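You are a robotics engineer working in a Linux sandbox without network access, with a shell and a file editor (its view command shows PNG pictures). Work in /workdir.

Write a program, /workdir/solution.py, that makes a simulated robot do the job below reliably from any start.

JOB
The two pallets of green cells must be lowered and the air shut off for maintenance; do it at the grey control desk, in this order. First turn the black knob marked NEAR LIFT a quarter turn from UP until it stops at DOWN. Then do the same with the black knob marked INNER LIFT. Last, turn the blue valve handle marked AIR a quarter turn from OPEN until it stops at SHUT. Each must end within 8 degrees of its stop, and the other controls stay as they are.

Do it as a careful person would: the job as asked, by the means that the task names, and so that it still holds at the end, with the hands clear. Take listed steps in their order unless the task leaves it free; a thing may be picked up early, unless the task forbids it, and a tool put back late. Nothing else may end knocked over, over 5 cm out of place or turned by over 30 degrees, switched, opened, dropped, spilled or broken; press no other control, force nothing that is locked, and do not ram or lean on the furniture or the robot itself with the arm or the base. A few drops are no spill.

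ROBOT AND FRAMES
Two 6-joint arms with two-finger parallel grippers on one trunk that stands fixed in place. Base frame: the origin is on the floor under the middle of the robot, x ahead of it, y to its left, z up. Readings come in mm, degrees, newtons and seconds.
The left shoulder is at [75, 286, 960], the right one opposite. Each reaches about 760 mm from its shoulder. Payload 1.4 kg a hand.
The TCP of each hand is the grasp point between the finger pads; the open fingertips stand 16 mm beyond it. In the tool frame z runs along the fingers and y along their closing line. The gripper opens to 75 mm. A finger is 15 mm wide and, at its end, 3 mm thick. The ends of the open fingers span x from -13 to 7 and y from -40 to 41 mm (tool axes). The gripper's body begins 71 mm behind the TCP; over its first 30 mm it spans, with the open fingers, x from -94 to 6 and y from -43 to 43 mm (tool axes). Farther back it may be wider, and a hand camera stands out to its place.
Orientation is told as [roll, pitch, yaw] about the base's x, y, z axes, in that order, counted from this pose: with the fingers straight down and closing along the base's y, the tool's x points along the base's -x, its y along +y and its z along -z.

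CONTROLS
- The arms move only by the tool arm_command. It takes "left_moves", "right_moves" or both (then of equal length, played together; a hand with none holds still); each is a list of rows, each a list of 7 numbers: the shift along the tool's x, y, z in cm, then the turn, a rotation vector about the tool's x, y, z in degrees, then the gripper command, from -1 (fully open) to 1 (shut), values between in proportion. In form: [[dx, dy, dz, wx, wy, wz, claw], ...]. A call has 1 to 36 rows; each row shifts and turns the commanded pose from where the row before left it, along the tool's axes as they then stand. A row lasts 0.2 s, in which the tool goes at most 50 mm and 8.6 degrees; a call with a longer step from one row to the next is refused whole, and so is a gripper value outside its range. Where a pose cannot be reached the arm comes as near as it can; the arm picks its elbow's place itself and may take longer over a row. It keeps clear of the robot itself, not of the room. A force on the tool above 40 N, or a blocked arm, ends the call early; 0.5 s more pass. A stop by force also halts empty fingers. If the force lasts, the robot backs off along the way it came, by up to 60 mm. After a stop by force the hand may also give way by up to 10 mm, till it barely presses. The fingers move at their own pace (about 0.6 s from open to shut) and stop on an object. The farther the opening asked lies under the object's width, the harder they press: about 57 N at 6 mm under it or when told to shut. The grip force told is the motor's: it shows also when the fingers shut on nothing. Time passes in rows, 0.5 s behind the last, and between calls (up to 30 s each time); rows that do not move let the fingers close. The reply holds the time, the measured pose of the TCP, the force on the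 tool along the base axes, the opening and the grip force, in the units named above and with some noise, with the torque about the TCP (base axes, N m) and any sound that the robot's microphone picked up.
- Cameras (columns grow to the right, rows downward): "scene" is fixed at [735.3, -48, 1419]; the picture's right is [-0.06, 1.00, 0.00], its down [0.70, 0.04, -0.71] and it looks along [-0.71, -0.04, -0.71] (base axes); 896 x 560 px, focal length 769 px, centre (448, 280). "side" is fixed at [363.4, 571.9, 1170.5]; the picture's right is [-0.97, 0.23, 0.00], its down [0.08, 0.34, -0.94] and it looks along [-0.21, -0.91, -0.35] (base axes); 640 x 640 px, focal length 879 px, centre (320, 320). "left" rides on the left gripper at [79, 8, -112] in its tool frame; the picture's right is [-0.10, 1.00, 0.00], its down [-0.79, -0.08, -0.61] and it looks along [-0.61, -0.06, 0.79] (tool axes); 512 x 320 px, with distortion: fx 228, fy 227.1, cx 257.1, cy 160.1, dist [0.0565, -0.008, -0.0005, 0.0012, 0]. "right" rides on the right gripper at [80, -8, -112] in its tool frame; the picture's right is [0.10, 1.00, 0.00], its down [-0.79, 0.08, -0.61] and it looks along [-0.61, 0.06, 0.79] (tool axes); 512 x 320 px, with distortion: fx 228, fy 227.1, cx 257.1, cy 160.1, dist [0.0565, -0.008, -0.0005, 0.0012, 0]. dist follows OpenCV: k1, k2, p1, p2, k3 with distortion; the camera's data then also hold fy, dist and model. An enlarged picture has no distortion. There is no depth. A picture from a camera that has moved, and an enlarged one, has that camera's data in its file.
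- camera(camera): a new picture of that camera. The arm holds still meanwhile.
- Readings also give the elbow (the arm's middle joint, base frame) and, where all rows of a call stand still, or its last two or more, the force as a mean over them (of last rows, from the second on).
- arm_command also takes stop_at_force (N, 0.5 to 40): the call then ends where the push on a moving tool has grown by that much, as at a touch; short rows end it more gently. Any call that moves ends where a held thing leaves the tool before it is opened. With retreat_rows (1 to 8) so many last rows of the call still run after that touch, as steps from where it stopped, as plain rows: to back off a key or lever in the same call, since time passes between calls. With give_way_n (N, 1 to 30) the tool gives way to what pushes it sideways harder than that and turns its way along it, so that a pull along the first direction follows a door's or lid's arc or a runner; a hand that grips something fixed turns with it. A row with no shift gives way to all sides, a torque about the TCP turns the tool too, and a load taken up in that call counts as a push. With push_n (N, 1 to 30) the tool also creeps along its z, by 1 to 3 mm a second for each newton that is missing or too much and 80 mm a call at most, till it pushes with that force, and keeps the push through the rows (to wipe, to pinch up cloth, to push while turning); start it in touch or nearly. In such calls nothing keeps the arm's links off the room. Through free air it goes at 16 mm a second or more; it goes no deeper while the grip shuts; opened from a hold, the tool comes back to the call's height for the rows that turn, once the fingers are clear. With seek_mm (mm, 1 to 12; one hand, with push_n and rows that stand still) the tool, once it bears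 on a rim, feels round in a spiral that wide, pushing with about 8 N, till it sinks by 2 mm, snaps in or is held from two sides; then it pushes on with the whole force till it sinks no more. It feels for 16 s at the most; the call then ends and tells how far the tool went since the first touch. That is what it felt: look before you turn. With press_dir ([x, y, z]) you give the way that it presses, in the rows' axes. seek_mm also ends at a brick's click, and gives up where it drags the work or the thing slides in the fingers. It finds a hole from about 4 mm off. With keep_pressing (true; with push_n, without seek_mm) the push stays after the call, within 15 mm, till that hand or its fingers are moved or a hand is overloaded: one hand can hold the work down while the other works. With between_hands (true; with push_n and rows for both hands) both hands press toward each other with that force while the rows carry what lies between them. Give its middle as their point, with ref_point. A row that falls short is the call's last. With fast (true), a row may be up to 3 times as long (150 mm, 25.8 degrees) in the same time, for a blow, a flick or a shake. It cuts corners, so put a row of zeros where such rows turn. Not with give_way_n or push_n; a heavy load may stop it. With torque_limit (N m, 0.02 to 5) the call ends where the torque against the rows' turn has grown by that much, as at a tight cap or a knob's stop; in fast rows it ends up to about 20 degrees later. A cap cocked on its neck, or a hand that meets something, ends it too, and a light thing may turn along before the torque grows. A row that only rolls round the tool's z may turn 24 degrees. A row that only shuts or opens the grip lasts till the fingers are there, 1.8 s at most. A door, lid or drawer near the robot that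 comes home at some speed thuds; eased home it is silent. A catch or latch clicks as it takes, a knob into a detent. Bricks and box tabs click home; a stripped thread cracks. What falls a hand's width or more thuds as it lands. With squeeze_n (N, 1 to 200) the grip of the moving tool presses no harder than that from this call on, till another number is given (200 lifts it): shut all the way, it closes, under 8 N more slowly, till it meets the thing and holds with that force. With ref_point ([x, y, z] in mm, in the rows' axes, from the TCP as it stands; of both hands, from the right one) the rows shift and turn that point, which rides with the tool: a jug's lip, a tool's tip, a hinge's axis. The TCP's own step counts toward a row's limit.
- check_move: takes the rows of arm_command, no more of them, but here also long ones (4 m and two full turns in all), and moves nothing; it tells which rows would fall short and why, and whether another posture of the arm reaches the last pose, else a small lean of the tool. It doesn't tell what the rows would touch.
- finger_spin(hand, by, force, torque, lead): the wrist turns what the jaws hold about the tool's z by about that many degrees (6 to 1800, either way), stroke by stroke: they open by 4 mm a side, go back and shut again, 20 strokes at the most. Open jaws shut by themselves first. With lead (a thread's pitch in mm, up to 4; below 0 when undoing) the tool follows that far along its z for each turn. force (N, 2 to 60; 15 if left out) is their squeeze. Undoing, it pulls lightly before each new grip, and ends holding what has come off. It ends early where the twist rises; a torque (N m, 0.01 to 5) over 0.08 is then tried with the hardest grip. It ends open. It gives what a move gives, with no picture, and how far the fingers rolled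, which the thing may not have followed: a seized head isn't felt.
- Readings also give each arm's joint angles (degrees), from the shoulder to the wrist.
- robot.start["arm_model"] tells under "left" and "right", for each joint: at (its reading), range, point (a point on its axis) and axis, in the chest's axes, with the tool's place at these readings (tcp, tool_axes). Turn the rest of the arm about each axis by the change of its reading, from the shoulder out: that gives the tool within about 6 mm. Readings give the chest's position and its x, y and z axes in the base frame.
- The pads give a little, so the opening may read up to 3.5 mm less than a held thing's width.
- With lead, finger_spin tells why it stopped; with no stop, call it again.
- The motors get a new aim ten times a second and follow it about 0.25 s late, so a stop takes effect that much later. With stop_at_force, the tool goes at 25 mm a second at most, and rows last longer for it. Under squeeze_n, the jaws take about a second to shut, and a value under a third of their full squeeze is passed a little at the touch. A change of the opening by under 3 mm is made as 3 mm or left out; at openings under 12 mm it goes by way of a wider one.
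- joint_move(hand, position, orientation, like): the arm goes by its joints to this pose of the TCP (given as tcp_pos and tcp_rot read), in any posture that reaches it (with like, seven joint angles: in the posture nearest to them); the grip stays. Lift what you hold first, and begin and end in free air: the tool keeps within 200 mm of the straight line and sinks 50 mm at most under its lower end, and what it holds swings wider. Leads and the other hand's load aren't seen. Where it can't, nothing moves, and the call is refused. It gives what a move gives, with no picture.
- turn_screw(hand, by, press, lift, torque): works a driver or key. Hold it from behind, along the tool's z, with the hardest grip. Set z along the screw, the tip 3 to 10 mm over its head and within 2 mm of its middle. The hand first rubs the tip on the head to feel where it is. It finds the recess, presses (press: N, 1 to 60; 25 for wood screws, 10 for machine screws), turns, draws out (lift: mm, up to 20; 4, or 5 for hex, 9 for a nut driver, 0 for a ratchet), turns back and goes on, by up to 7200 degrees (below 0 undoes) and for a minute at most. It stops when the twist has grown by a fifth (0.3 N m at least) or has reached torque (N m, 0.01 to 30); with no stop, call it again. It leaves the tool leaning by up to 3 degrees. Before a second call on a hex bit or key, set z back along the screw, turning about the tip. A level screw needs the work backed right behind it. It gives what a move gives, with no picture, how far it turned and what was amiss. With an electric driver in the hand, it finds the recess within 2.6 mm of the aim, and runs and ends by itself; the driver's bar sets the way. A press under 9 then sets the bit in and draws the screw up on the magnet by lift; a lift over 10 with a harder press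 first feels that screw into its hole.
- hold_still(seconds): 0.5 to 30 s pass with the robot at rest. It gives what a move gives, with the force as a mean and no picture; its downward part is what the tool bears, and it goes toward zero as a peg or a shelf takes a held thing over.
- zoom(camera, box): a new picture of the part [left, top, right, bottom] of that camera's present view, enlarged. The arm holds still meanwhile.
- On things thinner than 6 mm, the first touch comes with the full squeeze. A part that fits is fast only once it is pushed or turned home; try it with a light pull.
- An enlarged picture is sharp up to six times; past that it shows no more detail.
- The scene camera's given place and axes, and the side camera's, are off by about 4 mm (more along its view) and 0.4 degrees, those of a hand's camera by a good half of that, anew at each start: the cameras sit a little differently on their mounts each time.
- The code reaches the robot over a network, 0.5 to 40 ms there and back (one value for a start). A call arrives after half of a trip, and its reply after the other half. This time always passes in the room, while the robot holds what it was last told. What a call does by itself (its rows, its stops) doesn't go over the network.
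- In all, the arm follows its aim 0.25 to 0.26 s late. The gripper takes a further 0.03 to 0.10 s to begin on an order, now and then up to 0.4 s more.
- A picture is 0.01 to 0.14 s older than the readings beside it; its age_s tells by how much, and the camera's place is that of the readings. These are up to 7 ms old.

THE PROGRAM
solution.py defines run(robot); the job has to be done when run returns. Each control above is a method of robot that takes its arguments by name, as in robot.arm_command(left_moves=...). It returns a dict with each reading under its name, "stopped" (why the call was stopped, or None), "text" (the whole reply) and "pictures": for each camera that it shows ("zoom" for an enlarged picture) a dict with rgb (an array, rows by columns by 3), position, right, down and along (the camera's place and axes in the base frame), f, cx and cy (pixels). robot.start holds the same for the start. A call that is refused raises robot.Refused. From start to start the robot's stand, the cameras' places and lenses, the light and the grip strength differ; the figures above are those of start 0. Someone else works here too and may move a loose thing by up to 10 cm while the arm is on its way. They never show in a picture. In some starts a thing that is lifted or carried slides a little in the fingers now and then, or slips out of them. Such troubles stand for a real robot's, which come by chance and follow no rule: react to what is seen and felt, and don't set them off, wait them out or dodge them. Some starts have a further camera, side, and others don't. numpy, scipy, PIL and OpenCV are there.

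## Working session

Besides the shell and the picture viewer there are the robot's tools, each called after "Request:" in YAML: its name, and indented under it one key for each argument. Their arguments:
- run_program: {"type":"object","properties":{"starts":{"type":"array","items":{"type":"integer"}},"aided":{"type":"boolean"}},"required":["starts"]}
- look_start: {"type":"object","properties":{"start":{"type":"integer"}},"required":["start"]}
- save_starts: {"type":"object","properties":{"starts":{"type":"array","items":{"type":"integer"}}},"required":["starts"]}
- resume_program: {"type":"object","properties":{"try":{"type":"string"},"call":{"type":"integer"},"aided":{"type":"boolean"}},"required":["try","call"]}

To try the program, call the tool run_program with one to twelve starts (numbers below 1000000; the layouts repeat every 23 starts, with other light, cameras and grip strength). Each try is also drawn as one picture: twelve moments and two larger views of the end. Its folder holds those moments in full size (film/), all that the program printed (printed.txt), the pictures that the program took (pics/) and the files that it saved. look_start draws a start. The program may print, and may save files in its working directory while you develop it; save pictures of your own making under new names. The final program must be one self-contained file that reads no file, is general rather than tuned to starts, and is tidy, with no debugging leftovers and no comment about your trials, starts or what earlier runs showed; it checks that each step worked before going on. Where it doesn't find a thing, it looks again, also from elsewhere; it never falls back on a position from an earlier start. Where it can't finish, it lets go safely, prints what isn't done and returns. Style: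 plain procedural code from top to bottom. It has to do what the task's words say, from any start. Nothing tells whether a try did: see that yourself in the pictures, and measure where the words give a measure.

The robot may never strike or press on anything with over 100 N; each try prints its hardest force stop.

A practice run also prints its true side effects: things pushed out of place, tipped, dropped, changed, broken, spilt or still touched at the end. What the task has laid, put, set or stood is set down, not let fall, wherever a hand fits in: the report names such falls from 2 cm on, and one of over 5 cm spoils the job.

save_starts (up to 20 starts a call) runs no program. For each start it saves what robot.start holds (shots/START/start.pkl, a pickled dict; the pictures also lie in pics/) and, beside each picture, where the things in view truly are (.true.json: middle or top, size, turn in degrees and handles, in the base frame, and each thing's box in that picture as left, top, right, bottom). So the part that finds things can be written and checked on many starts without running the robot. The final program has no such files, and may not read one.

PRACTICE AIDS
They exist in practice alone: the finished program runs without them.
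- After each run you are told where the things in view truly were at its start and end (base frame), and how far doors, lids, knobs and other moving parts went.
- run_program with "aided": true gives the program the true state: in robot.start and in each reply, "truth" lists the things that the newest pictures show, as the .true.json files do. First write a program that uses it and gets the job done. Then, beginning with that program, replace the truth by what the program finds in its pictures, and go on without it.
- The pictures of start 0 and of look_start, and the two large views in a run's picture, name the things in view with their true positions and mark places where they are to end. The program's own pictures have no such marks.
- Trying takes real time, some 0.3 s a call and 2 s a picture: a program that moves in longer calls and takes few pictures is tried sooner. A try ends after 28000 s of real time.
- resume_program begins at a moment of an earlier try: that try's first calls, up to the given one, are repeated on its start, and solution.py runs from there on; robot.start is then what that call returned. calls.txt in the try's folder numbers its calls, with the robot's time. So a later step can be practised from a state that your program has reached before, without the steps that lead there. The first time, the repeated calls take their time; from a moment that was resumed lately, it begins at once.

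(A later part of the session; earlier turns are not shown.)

Request:
run_program:
  starts: [490406,229679,597427,983460,75076,111486,810043,144171,553503,880748,89733,767176]

```text
start 490406: the program ran to its end; ended at 119 s after 81 calls; force stops 0; side effects: none; picture: runs/015_start490406/film.png
truly, at the start (base frame, mm): near lift switch middle [365.0, -185.0, 812.0], turned to 0.0 degrees (shut 0.0, open 90.0); inner lift switch middle [365.0, -70.0, 812.0], turned to 0.0 degrees (shut 0.0, open 90.0); air valve middle [365.0, 45.0, 811.0], turned to 90.0 degrees (shut 0.0, open 90.0); main switch middle [460.0, 45.0, 811.0], turned to 90.0 degrees (shut 0.0, open 90.0); belt switch middle [365.0, -320.0, 812.0], turned to 0.0 degrees (shut -60.0, open 60.0); emergency stop button middle [460.0, -345.0, 835.0], slid to 0.0 (shut 0.0, open 8.0); reset button middle [460.0, -245.0, 805.0], slid to -0.0 (shut 0.0, open 4.0)
truly, at the end (base frame, mm): near lift switch middle [365.0, -185.0, 812.0], turned to 89.9 degrees (shut 0.0, open 90.0); inner lift switch middle [365.0, -70.0, 812.0], turned to 89.6 degrees (shut 0.0, open 90.0); air valve middle [365.0, 45.0, 811.0], turned to 0.3 degrees (shut 0.0, open 90.0); belt switch middle [365.0, -320.0, 812.0], turned to 0.0 degrees (shut -60.0, open 60.0); emergency stop button middle [460.0, -345.0, 835.0], slid to 0.0 (shut 0.0, open 8.0); reset button middle [460.0, -245.0, 805.0], slid to -0.0 (shut 0.0, open 4.0)
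truly, parts that move: near lift switch turns from 0 (shut) to 90 (open) degrees: 0 at the start, 0 to 89.9 on the way, 89.9 at the end; inner lift switch turns from 0 (shut) to 90 (open) degrees: 0 at the start, 0 to 89.6 on the way, 89.6 at the end; air valve turns from 0 (shut) to 90 (open) degrees: 90 at the start, 0.3 to 90 on the way, 0.3 at the end; main switch turns from 0 (shut) to 90 (open) degrees: 90 at the start, 90 to 90 on the way, 90 at the end; belt switch turns from -60 (shut) to 60 (open) degrees: 0 at the start, 0 to 0 on the way, 0 at the end; emergency stop button slides from 0 (shut) to 8 (open) mm: 0 at the start, 0 to 0 on the way, 0 at the end; reset button slides from 0 (shut) to 4 (open) mm: -0 at the start, -0 to -0 on the way, -0 at the end
NEAR LIFT is at DOWN, 0.0 degrees from its stop.
INNER LIFT is at DOWN, 0.5 degrees from its stop.
AIR is at SHUT, 0.4 degrees from its stop.
Both lifts are down and the air is shut off.

start 229679: the program ran to its end; ended at 120 s after 85 calls; force stops 0; side effects: none; picture: runs/015_start229679/film.png
truly, at the start (base frame, mm): near lift switch middle [365.0, -135.0, 812.0], turned to 0.0 degrees (shut 0.0, open 90.0); inner lift switch middle [365.0, -20.0, 812.0], turned to 0.0 degrees (shut 0.0, open 90.0); air valve middle [365.0, 95.0, 811.0], turned to 90.0 degrees (shut 0.0, open 90.0); belt switch middle [365.0, -270.0, 812.0], turned to 0.0 degrees (shut -60.0, open 60.0); reset button middle [460.0, -195.0, 805.0], slid to -0.0 (shut 0.0, open 4.0); emergency stop button middle [460.0, -295.0, 835.0], slid to 0.0 (shut 0.0, open 8.0); main switch middle [460.0, 95.0, 811.0], turned to 90.0 degrees (shut 0.0, open 90.0)
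truly, at the end (base frame, mm): near lift switch middle [365.0, -135.0, 812.0], turned to 89.5 degrees (shut 0.0, open 90.0); inner lift switch middle [365.0, -20.0, 812.0], turned to 89.7 degrees (shut 0.0, open 90.0); air valve middle [365.0, 95.0, 811.0], turned to 0.4 degrees (shut 0.0, open 90.0); belt switch middle [365.0, -270.0, 812.0], turned to 0.0 degrees (shut -60.0, open 60.0); emergency stop button middle [460.0, -295.0, 835.0], slid to 0.0 (shut 0.0, open 8.0); reset button middle [460.0, -195.0, 805.0], slid to -0.0 (shut 0.0, open 4.0); main switch middle [460.0, 95.0, 811.0], turned to 90.0 degrees (shut 0.0, open 90.0)
truly, parts that move: near lift switch turns from 0 (shut) to 90 (open) degrees: 0 at the start, 0 to 89.5 on the way, 89.5 at the end; inner lift switch turns from 0 (shut) to 90 (open) degrees: 0 at the start, 0 to 89.7 on the way, 89.7 at the end; air valve turns from 0 (shut) to 90 (open) degrees: 90 at the start, 0.4 to 90 on the way, 0.4 at the end; belt switch turns from -60 (shut) to 60 (open) degrees: 0 at the start, 0 to 0 on the way, 0 at the end; reset button slides from 0 (shut) to 4 (open) mm: -0 at the start, -0 to -0 on the way, -0 at the end; emergency stop button slides from 0 (shut) to 8 (open) mm: 0 at the start, 0 to 0 on the way, 0 at the end; main switch turns from 0 (shut) to 90 (open) degrees: 90 at the start, 90 to 90 on the way, 90 at the end
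NEAR LIFT is at DOWN, 0.9 degrees from its stop.
INNER LIFT is at DOWN, 0.5 degrees from its stop.
AIR is at SHUT, 0.7 degrees from its stop.
Both lifts are down and the air is shut off.

start 597427: the program ran to its end; ended at 103 s after 76 calls; force stops 0; side effects: none; picture: runs/015_start597427/film.png
truly, at the start (base frame, mm): near lift switch middle [365.0, -85.0, 812.0], turned to 0.0 degrees (shut 0.0, open 90.0); inner lift switch middle [365.0, 30.0, 812.0], turned to 0.0 degrees (shut 0.0, open 90.0); air valve middle [365.0, 145.0, 811.0], turned to 90.0 degrees (shut 0.0, open 90.0); main switch middle [460.0, 145.0, 811.0], turned to 90.0 degrees (shut 0.0, open 90.0); belt switch middle [365.0, -220.0, 812.0], turned to 0.0 degrees (shut -60.0, open 60.0); reset button middle [460.0, -145.0, 805.0], slid to -0.0 (shut 0.0, open 4.0); emergency stop button middle [460.0, -245.0, 835.0], slid to 0.0 (shut 0.0, open 8.0)
truly, at the end (base frame, mm): near lift switch middle [365.0, -85.0, 812.0], turned to 89.6 degrees (shut 0.0, open 90.0); inner lift switch middle [365.0, 30.0, 812.0], turned to 89.7 degrees (shut 0.0, open 90.0); air valve middle [365.0, 145.0, 811.0], turned to 0.3 degrees (shut 0.0, open 90.0); belt switch middle [365.0, -220.0, 812.0], turned to 0.0 degrees (shut -60.0, open 60.0); emergency stop button middle [460.0, -245.0, 835.0], slid to 0.0 (shut 0.0, open 8.0); reset button middle [460.0, -145.0, 805.0], slid to -0.0 (shut 0.0, open 4.0); main switch middle [460.0, 145.0, 811.0], turned to 90.0 degrees (shut 0.0, open 90.0)
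truly, parts that move: near lift switch turns from 0 (shut) to 90 (open) degrees: 0 at the start, 0 to 89.6 on the way, 89.6 at the end; inner lift switch turns from 0 (shut) to 90 (open) degrees: 0 at the start, 0 to 89.7 on the way, 89.7 at the end; air valve turns from 0 (shut) to 90 (open) degrees: 90 at the start, 0.3 to 90 on the way, 0.3 at the end; main switch turns from 0 (shut) to 90 (open) degrees: 90 at the start, 90 to 90 on the way, 90 at the end; belt switch turns from -60 (shut) to 60 (open) degrees: 0 at the start, 0 to 0 on the way, 0 at the end; reset button slides from 0 (shut) to 4 (open) mm: -0 at the start, -0 to -0 on the way, -0 at the end; emergency stop button slides from 0 (shut) to 8 (open) mm: 0 at the start, 0 to 0 on the way, 0 at the end
NEAR LIFT is at DOWN, 0.6 degrees from its stop.
INNER LIFT is at DOWN, 0.4 degrees from its stop.
AIR is at SHUT, 0.4 degrees from its stop.
Both lifts are down and the air is shut off.

start 983460: the program ran to its end; ended at 124 s after 83 calls; force stops 0; side effects: none; picture: runs/015_start983460/film.png
truly, at the start (base frame, mm): near lift switch middle [365.0, -185.0, 812.0], turned to 0.0 degrees (shut 0.0, open 90.0); inner lift switch middle [365.0, -70.0, 812.0], turned to 0.0 degrees (shut 0.0, open 90.0); air valve middle [365.0, 45.0, 811.0], turned to 90.0 degrees (shut 0.0, open 90.0); belt switch middle [365.0, -320.0, 812.0], turned to 0.0 degrees (shut -60.0, open 60.0); reset button middle [460.0, -245.0, 805.0], slid to -0.0 (shut 0.0, open 4.0); emergency stop button middle [460.0, -345.0, 835.0], slid to 0.0 (shut 0.0, open 8.0); main switch middle [460.0, 45.0, 811.0], turned to 90.0 degrees (shut 0.0, open 90.0)
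truly, at the end (base frame, mm): near lift switch middle [365.0, -185.0, 812.0], turned to 89.9 degrees (shut 0.0, open 90.0); inner lift switch middle [365.0, -70.0, 812.0], turned to 89.6 degrees (shut 0.0, open 90.0); air valve middle [365.0, 45.0, 811.0], turned to 0.3 degrees (shut 0.0, open 90.0); belt switch middle [365.0, -320.0, 812.0], turned to 0.0 degrees (shut -60.0, open 60.0); emergency stop button middle [460.0, -345.0, 835.0], slid to 0.0 (shut 0.0, open 8.0); reset button middle [460.0, -245.0, 805.0], slid to -0.0 (shut 0.0, open 4.0)
truly, parts that move: near lift switch turns from 0 (shut) to 90 (open) degrees: 0 at the start, 0 to 89.9 on the way, 89.9 at the end; inner lift switch turns from 0 (shut) to 90 (open) degrees: 0 at the start, 0 to 89.6 on the way, 89.6 at the end; air valve turns from 0 (shut) to 90 (open) degrees: 90 at the start, 0.3 to 90 on the way, 0.3 at the end; belt switch turns from -60 (shut) to 60 (open) degrees: 0 at the start, 0 to 0 on the way, 0 at the end; reset button slides from 0 (shut) to 4 (open) mm: -0 at the start, -0 to -0 on the way, -0 at the end; emergency stop button slides from 0 (shut) to 8 (open) mm: 0 at the start, 0 to 0 on the way, 0 at the end; main switch turns from 0 (shut) to 90 (open) degrees: 90 at the start, 90 to 90 on the way, 90 at the end
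NEAR LIFT is at DOWN, 0.2 degrees from its stop.
INNER LIFT is at DOWN, 0.6 degrees from its stop.
AIR is at SHUT, 0.5 degrees from its stop.
Both lifts are down and the air is shut off.

start 75076: the program ran to its end; ended at 106 s after 78 calls; force stops 0; side effects: none; picture: runs/015_start75076/film.png
truly, at the start (base frame, mm): near lift switch middle [365.0, -135.0, 812.0], turned to 0.0 degrees (shut 0.0, open 90.0); inner lift switch middle [365.0, -20.0, 812.0], turned to 0.0 degrees (shut 0.0, open 90.0); air valve middle [365.0, 95.0, 811.0], turned to 90.0 degrees (shut 0.0, open 90.0); belt switch middle [365.0, -270.0, 812.0], turned to 0.0 degrees (shut -60.0, open 60.0); reset button middle [460.0, -195.0, 805.0], slid to -0.0 (shut 0.0, open 4.0); emergency stop button middle [460.0, -295.0, 835.0], slid to 0.0 (shut 0.0, open 8.0); main switch middle [460.0, 95.0, 811.0], turned to 90.0 degrees (shut 0.0, open 90.0)
truly, at the end (base frame, mm): near lift switch middle [365.0, -135.0, 812.0], turned to 90.0 degrees (shut 0.0, open 90.0); inner lift switch middle [365.0, -20.0, 812.0], turned to 89.7 degrees (shut 0.0, open 90.0); air valve middle [365.0, 95.0, 811.0], turned to 0.4 degrees (shut 0.0, open 90.0); belt switch middle [365.0, -270.0, 812.0], turned to 0.0 degrees (shut -60.0, open 60.0); emergency stop button middle [460.0, -295.0, 835.0], slid to 0.0 (shut 0.0, open 8.0); reset button middle [460.0, -195.0, 805.0], slid to -0.0 (shut 0.0, open 4.0); main switch middle [460.0, 95.0, 811.0], turned to 90.0 degrees (shut 0.0, open 90.0)
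truly, parts that move: near lift switch turns from 0 (shut) to 90 (open) degrees: 0 at the start, 0 to 90 on the way, 90 at the end; inner lift switch turns from 0 (shut) to 90 (open) degrees: 0 at the start, 0 to 89.7 on the way, 89.7 at the end; air valve turns from 0 (shut) to 90 (open) degrees: 90 at the start, 0.4 to 90 on the way, 0.4 at the end; belt switch turns from -60 (shut) to 60 (open) degrees: 0 at the start, 0 to 0 on the way, 0 at the end; reset button slides from 0 (shut) to 4 (open) mm: -0 at the start, -0 to -0 on the way, -0 at the end; emergency stop button slides from 0 (shut) to 8 (open) mm: 0 at the start, 0 to 0 on the way, 0 at the end; main switch turns from 0 (shut) to 90 (open) degrees: 90 at the start, 90 to 90 on the way, 90 at the end
NEAR LIFT is at DOWN, 0.2 degrees from its stop.
INNER LIFT is at DOWN, 0.5 degrees from its stop.
AIR is at SHUT, 0.5 degrees from its stop.
Both lifts are down and the air is shut off.

start 111486: the program ran to its end; ended at 101 s after 76 calls; force stops 0; side effects: none; picture: runs/015_start111486/film.png
truly, at the start (base frame, mm): near lift switch middle [365.0, -85.0, 812.0], turned to 0.0 degrees (shut 0.0, open 90.0); inner lift switch middle [365.0, 30.0, 812.0], turned to 0.0 degrees (shut 0.0, open 90.0); air valve middle [365.0, 145.0, 811.0], turned to 90.0 degrees (shut 0.0, open 90.0); belt switch middle [365.0, -220.0, 812.0], turned to 0.0 degrees (shut -60.0, open 60.0); main switch middle [460.0, 145.0, 811.0], turned to 90.0 degrees (shut 0.0, open 90.0); reset button middle [460.0, -145.0, 805.0], slid to -0.0 (shut 0.0, open 4.0); emergency stop button middle [460.0, -245.0, 835.0], slid to 0.0 (shut 0.0, open 8.0)
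truly, at the end (base frame, mm): near lift switch middle [365.0, -85.0, 812.0], turned to 89.6 degrees (shut 0.0, open 90.0); inner lift switch middle [365.0, 30.0, 812.0], turned to 89.6 degrees (shut 0.0, open 90.0); air valve middle [365.0, 145.0, 811.0], turned to 0.5 degrees (shut 0.0, open 90.0); belt switch middle [365.0, -220.0, 812.0], turned to 0.0 degrees (shut -60.0, open 60.0); emergency stop button middle [460.0, -245.0, 835.0], slid to 0.0 (shut 0.0, open 8.0); main switch middle [460.0, 145.0, 811.0], turned to 90.0 degrees (shut 0.0, open 90.0); reset button middle [460.0, -145.0, 805.0], slid to -0.0 (shut 0.0, open 4.0)
truly, parts that move: near lift switch turns from 0 (shut) to 90 (open) degrees: 0 at the start, 0 to 89.6 on the way, 89.6 at the end; inner lift switch turns from 0 (shut) to 90 (open) degrees: 0 at the start, 0 to 89.6 on the way, 89.6 at the end; air valve turns from 0 (shut) to 90 (open) degrees: 90 at the start, 0.5 to 90 on the way, 0.5 at the end; belt switch turns from -60 (shut) to 60 (open) degrees: 0 at the start, 0 to 0 on the way, 0 at the end; main switch turns from 0 (shut) to 90 (open) degrees: 90 at the start, 90 to 90 on the way, 90 at the end; reset button slides from 0 (shut) to 4 (open) mm: -0 at the start, -0 to -0 on the way, -0 at the end; emergency stop button slides from 0 (shut) to 8 (open) mm: 0 at the start, 0 to 0 on the way, 0 at the end
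NEAR LIFT is at DOWN, 0.4 degrees from its stop.
INNER LIFT is at DOWN, 0.6 degrees from its stop.
AIR is at SHUT, 0.7 degrees from its stop.
Both lifts are down and the air is shut off.

start 810043: the program ran to its end; ended at 123 s after 83 calls; force stops 0; side effects: none; picture: runs/015_start810043/film.png
truly, at the start (base frame, mm): near lift switch middle [365.0, -185.0, 812.0], turned to 0.0 degrees (shut 0.0, open 90.0); inner lift switch middle [365.0, -70.0, 812.0], turned to 0.0 degrees (shut 0.0, open 90.0); air valve middle [365.0, 45.0, 811.0], turned to 90.0 degrees (shut 0.0, open 90.0); belt switch middle [365.0, -320.0, 812.0], turned to 0.0 degrees (shut -60.0, open 60.0); reset button middle [460.0, -245.0, 805.0], slid to -0.0 (shut 0.0, open 4.0); emergency stop button middle [460.0, -345.0, 835.0], slid to 0.0 (shut 0.0, open 8.0); main switch middle [460.0, 45.0, 811.0], turned to 90.0 degrees (shut 0.0, open 90.0)
truly, at the end (base frame, mm): near lift switch middle [365.0, -185.0, 812.0], turned to 89.7 degrees (shut 0.0, open 90.0); inner lift switch middle [365.0, -70.0, 812.0], turned to 89.6 degrees (shut 0.0, open 90.0); air valve middle [365.0, 45.0, 811.0], turned to 0.3 degrees (shut 0.0, open 90.0); belt switch middle [365.0, -320.0, 812.0], turned to 0.0 degrees (shut -60.0, open 60.0); emergency stop button middle [460.0, -345.0, 835.0], slid to 0.0 (shut 0.0, open 8.0); reset button middle [460.0, -245.0, 805.0], slid to -0.0 (shut 0.0, open 4.0); main switch middle [460.0, 45.0, 811.0], turned to 90.0 degrees (shut 0.0, open 90.0)
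truly, parts that move: near lift switch turns from 0 (shut) to 90 (open) degrees: 0 at the start, 0 to 89.7 on the way, 89.7 at the end; inner lift switch turns from 0 (shut) to 90 (open) degrees: 0 at the start, 0 to 89.6 on the way, 89.6 at the end; air valve turns from 0 (shut) to 90 (open) degrees: 90 at the start, 0.3 to 90 on the way, 0.3 at the end; belt switch turns from -60 (shut) to 60 (open) degrees: 0 at the start, 0 to 0 on the way, 0 at the end; reset button slides from 0 (shut) to 4 (open) mm: -0 at the start, -0 to -0 on the way, -0 at the end; emergency stop button slides from 0 (shut) to 8 (open) mm: 0 at the start, 0 to 0 on the way, 0 at the end; main switch turns from 0 (shut) to 90 (open) degrees: 90 at the start, 90 to 90 on the way, 90 at the end
NEAR LIFT is at DOWN, 0.3 degrees from its stop.
INNER LIFT is at DOWN, 0.4 degrees from its stop.
AIR is at SHUT, 0.4 degrees from its stop.
Both lifts are down and the air is shut off.

start 144171: the program ran to its end; ended at 106 s after 82 calls; force stops 0; side effects: none; picture: runs/015_start144171/film.png
truly, at the start (base frame, mm): near lift switch middle [365.0, -135.0, 812.0], turned to 0.0 degrees (shut 0.0, open 90.0); inner lift switch middle [365.0, -20.0, 812.0], turned to 0.0 degrees (shut 0.0, open 90.0); air valve middle [365.0, 95.0, 811.0], turned to 90.0 degrees (shut 0.0, open 90.0); belt switch middle [365.0, -270.0, 812.0], turned to 0.0 degrees (shut -60.0, open 60.0); emergency stop button middle [460.0, -295.0, 835.0], slid to 0.0 (shut 0.0, open 8.0); reset button middle [460.0, -195.0, 805.0], slid to -0.0 (shut 0.0, open 4.0); main switch middle [460.0, 95.0, 811.0], turned to 90.0 degrees (shut 0.0, open 90.0)
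truly, at the end (base frame, mm): near lift switch middle [365.0, -135.0, 812.0], turned to 89.9 degrees (shut 0.0, open 90.0); inner lift switch middle [365.0, -20.0, 812.0], turned to 89.7 degrees (shut 0.0, open 90.0); air valve middle [365.0, 95.0, 811.0], turned to 0.5 degrees (shut 0.0, open 90.0); belt switch middle [365.0, -270.0, 812.0], turned to 0.0 degrees (shut -60.0, open 60.0); emergency stop button middle [460.0, -295.0, 835.0], slid to 0.0 (shut 0.0, open 8.0); reset button middle [460.0, -195.0, 805.0], slid to -0.0 (shut 0.0, open 4.0); main switch middle [460.0, 95.0, 811.0], turned to 90.0 degrees (shut 0.0, open 90.0)
truly, parts that move: near lift switch turns from 0 (shut) to 90 (open) degrees: 0 at the start, 0 to 89.9 on the way, 89.9 at the end; inner lift switch turns from 0 (shut) to 90 (open) degrees: 0 at the start, 0 to 89.7 on the way, 89.7 at the end; air valve turns from 0 (shut) to 90 (open) degrees: 90 at the start, 0.5 to 90 on the way, 0.5 at the end; belt switch turns from -60 (shut) to 60 (open) degrees: 0 at the start, 0 to 0 on the way, 0 at the end; emergency stop button slides from 0 (shut) to 8 (open) mm: 0 at the start, 0 to 0 on the way, 0 at the end; reset button slides from 0 (shut) to 4 (open) mm: -0 at the start, -0 to -0 on the way, -0 at the end; main switch turns from 0 (shut) to 90 (open) degrees: 90 at the start, 90 to 90 on the way, 90 at the end
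NEAR LIFT is at DOWN, 0.0 degrees from its stop.
INNER LIFT is at DOWN, 0.4 degrees from its stop.
AIR is at SHUT, 0.8 degrees from its stop.
Both lifts are down and the air is shut off.

start 553503: the program ran to its end; ended at 99 s after 77 calls; force stops 0; side effects: none; picture: runs/015_start553503/film.png
truly, at the start (base frame, mm): near lift switch middle [365.0, -85.0, 812.0], turned to 0.0 degrees (shut 0.0, open 90.0); inner lift switch middle [365.0, 30.0, 812.0], turned to 0.0 degrees (shut 0.0, open 90.0); air valve middle [365.0, 145.0, 811.0], turned to 90.0 degrees (shut 0.0, open 90.0); main switch middle [460.0, 145.0, 811.0], turned to 90.0 degrees (shut 0.0, open 90.0); belt switch middle [365.0, -220.0, 812.0], turned to 0.0 degrees (shut -60.0, open 60.0); emergency stop button middle [460.0, -245.0, 835.0], slid to 0.0 (shut 0.0, open 8.0); reset button middle [460.0, -145.0, 805.0], slid to -0.0 (shut 0.0, open 4.0); green battery cell middle [636.0, -818.0, 914.0], turned 62.0 degrees
truly, at the end (base frame, mm): near lift switch middle [365.0, -85.0, 812.0], turned to 89.7 degrees (shut 0.0, open 90.0); inner lift switch middle [365.0, 30.0, 812.0], turned to 89.6 degrees (shut 0.0, open 90.0); air valve middle [365.0, 145.0, 811.0], turned to 0.3 degrees (shut 0.0, open 90.0); belt switch middle [365.0, -220.0, 812.0], turned to 0.0 degrees (shut -60.0, open 60.0); emergency stop button middle [460.0, -245.0, 835.0], slid to 0.0 (shut 0.0, open 8.0); main switch middle [460.0, 145.0, 811.0], turned to 90.0 degrees (shut 0.0, open 90.0)
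truly, parts that move: near lift switch turns from 0 (shut) to 90 (open) degrees: 0 at the start, 0 to 89.7 on the way, 89.7 at the end; inner lift switch turns from 0 (shut) to 90 (open) degrees: 0 at the start, 0 to 89.6 on the way, 89.6 at the end; air valve turns from 0 (shut) to 90 (open) degrees: 90 at the start, 0.3 to 90 on the way, 0.3 at the end; main switch turns from 0 (shut) to 90 (open) degrees: 90 at the start, 90 to 90 on the way, 90 at the end; belt switch turns from -60 (shut) to 60 (open) degrees: 0 at the start, 0 to 0 on the way, 0 at the end; emergency stop button slides from 0 (shut) to 8 (open) mm: 0 at the start, 0 to 0 on the way, 0 at the end; reset button slides from 0 (shut) to 4 (open) mm: -0 at the start, -0 to -0 on the way, -0 at the end
NEAR LIFT is at DOWN, 0.5 degrees from its stop.
INNER LIFT is at DOWN, 0.7 degrees from its stop.
AIR is at SHUT, 0.5 degrees from its stop.
Both lifts are down and the air is shut off.

start 880748: the program ran to its end; ended at 123 s after 85 calls; force stops 0; side effects: none; picture: runs/015_start880748/film.png
truly, at the start (base frame, mm): near lift switch middle [365.0, -185.0, 812.0], turned to 0.0 degrees (shut 0.0, open 90.0); inner lift switch middle [365.0, -70.0, 812.0], turned to 0.0 degrees (shut 0.0, open 90.0); air valve middle [365.0, 45.0, 811.0], turned to 90.0 degrees (shut 0.0, open 90.0); belt switch middle [365.0, -320.0, 812.0], turned to 0.0 degrees (shut -60.0, open 60.0); reset button middle [460.0, -245.0, 805.0], slid to -0.0 (shut 0.0, open 4.0); emergency stop button middle [460.0, -345.0, 835.0], slid to 0.0 (shut 0.0, open 8.0); main switch middle [460.0, 45.0, 811.0], turned to 90.0 degrees (shut 0.0, open 90.0)
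truly, at the end (base frame, mm): near lift switch middle [365.0, -185.0, 812.0], turned to 90.0 degrees (shut 0.0, open 90.0); inner lift switch middle [365.0, -70.0, 812.0], turned to 89.5 degrees (shut 0.0, open 90.0); air valve middle [365.0, 45.0, 811.0], turned to 0.3 degrees (shut 0.0, open 90.0); belt switch middle [365.0, -320.0, 812.0], turned to 0.0 degrees (shut -60.0, open 60.0); emergency stop button middle [460.0, -345.0, 835.0], slid to 0.0 (shut 0.0, open 8.0); reset button middle [460.0, -245.0, 805.0], slid to -0.0 (shut 0.0, open 4.0); main switch middle [460.0, 45.0, 811.0], turned to 90.0 degrees (shut 0.0, open 90.0)
truly, parts that move: near lift switch turns from 0 (shut) to 90 (open) degrees: 0 at the start, 0 to 90 on the way, 90 at the end; inner lift switch turns from 0 (shut) to 90 (open) degrees: 0 at the start, 0 to 89.5 on the way, 89.5 at the end; air valve turns from 0 (shut) to 90 (open) degrees: 90 at the start, 0.3 to 90 on the way, 0.3 at the end; belt switch turns from -60 (shut) to 60 (open) degrees: 0 at the start, 0 to 0 on the way, 0 at the end; reset button slides from 0 (shut) to 4 (open) mm: -0 at the start, -0 to -0 on the way, -0 at the end; emergency stop button slides from 0 (shut) to 8 (open) mm: 0 at the start, 0 to 0 on the way, 0 at the end; main switch turns from 0 (shut) to 90 (open) degrees: 90 at the start, 90 to 90 on the way, 90 at the end
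NEAR LIFT is at DOWN, 0.2 degrees from its stop.
INNER LIFT is at DOWN, 0.5 degrees from its stop.
AIR is at SHUT, 0.5 degrees from its stop.
Both lifts are down and the air is shut off.

start 89733: the program ran to its end; ended at 107 s after 84 calls; force stops 0; side effects: none; picture: runs/015_start89733/film.png
truly, at the start (base frame, mm): near lift switch middle [365.0, -135.0, 812.0], turned to 0.0 degrees (shut 0.0, open 90.0); inner lift switch middle [365.0, -20.0, 812.0], turned to 0.0 degrees (shut 0.0, open 90.0); air valve middle [365.0, 95.0, 811.0], turned to 90.0 degrees (shut 0.0, open 90.0); main switch middle [460.0, 95.0, 811.0], turned to 90.0 degrees (shut 0.0, open 90.0); belt switch middle [365.0, -270.0, 812.0], turned to 0.0 degrees (shut -60.0, open 60.0); reset button middle [460.0, -195.0, 805.0], slid to -0.0 (shut 0.0, open 4.0); emergency stop button middle [460.0, -295.0, 835.0], slid to 0.0 (shut 0.0, open 8.0)
truly, at the end (base frame, mm): near lift switch middle [365.0, -135.0, 812.0], turned to 89.9 degrees (shut 0.0, open 90.0); inner lift switch middle [365.0, -20.0, 812.0], turned to 89.6 degrees (shut 0.0, open 90.0); air valve middle [365.0, 95.0, 811.0], turned to 0.5 degrees (shut 0.0, open 90.0); belt switch middle [365.0, -270.0, 812.0], turned to 0.0 degrees (shut -60.0, open 60.0); emergency stop button middle [460.0, -295.0, 835.0], slid to 0.0 (shut 0.0, open 8.0); reset button middle [460.0, -195.0, 805.0], slid to -0.0 (shut 0.0, open 4.0); main switch middle [460.0, 95.0, 811.0], turned to 90.0 degrees (shut 0.0, open 90.0)
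truly, parts that move: near lift switch turns from 0 (shut) to 90 (open) degrees: 0 at the start, 0 to 89.9 on the way, 89.9 at the end; inner lift switch turns from 0 (shut) to 90 (open) degrees: 0 at the start, 0 to 89.6 on the way, 89.6 at the end; air valve turns from 0 (shut) to 90 (open) degrees: 90 at the start, 0.5 to 90 on the way, 0.5 at the end; main switch turns from 0 (shut) to 90 (open) degrees: 90 at the start, 90 to 90 on the way, 90 at the end; belt switch turns from -60 (shut) to 60 (open) degrees: 0 at the start, 0 to 0 on the way, 0 at the end; reset button slides from 0 (shut) to 4 (open) mm: -0 at the start, -0 to -0 on the way, -0 at the end; emergency stop button slides from 0 (shut) to 8 (open) mm: 0 at the start, 0 to 0 on the way, 0 at the end
NEAR LIFT is at DOWN, 0.2 degrees from its stop.
INNER LIFT is at DOWN, 0.5 degrees from its stop.
AIR is at SHUT, 0.7 degrees from its stop.
Both lifts are down and the air is shut off.

start 767176: the program ran to its end; ended at 103 s after 76 calls; force stops 0; side effects: none; picture: runs/015_start767176/film.png
truly, at the start (base frame, mm): near lift switch middle [365.0, -85.0, 812.0], turned to 0.0 degrees (shut 0.0, open 90.0); inner lift switch middle [365.0, 30.0, 812.0], turned to 0.0 degrees (shut 0.0, open 90.0); air valve middle [365.0, 145.0, 811.0], turned to 90.0 degrees (shut 0.0, open 90.0); main switch middle [460.0, 145.0, 811.0], turned to 90.0 degrees (shut 0.0, open 90.0); belt switch middle [365.0, -220.0, 812.0], turned to 0.0 degrees (shut -60.0, open 60.0); reset button middle [460.0, -145.0, 805.0], slid to -0.0 (shut 0.0, open 4.0); emergency stop button middle [460.0, -245.0, 835.0], slid to 0.0 (shut 0.0, open 8.0)
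truly, at the end (base frame, mm): near lift switch middle [365.0, -85.0, 812.0], turned to 89.7 degrees (shut 0.0, open 90.0); inner lift switch middle [365.0, 30.0, 812.0], turned to 89.6 degrees (shut 0.0, open 90.0); air valve middle [365.0, 145.0, 811.0], turned to 0.4 degrees (shut 0.0, open 90.0); belt switch middle [365.0, -220.0, 812.0], turned to 0.0 degrees (shut -60.0, open 60.0); emergency stop button middle [460.0, -245.0, 835.0], slid to 0.0 (shut 0.0, open 8.0); main switch middle [460.0, 145.0, 811.0], turned to 90.0 degrees (shut 0.0, open 90.0); reset button middle [460.0, -145.0, 805.0], slid to -0.0 (shut 0.0, open 4.0)
truly, parts that move: near lift switch turns from 0 (shut) to 90 (open) degrees: 0 at the start, 0 to 89.7 on the way, 89.7 at the end; inner lift switch turns from 0 (shut) to 90 (open) degrees: 0 at the start, 0 to 89.6 on the way, 89.6 at the end; air valve turns from 0 (shut) to 90 (open) degrees: 90 at the start, 0.4 to 90 on the way, 0.4 at the end; main switch turns from 0 (shut) to 90 (open) degrees: 90 at the start, 90 to 90 on the way, 90 at the end; belt switch turns from -60 (shut) to 60 (open) degrees: 0 at the start, 0 to 0 on the way, 0 at the end; reset button slides from 0 (shut) to 4 (open) mm: -0 at the start, -0 to -0 on the way, -0 at the end; emergency stop button slides from 0 (shut) to 8 (open) mm: 0 at the start, 0 to 0 on the way, 0 at the end
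NEAR LIFT is at DOWN, 0.3 degrees from its stop.
INNER LIFT is at DOWN, 0.5 degrees from its stop.
AIR is at SHUT, 0.4 degrees from its stop.
Both lifts are down and the air is shut off.
```

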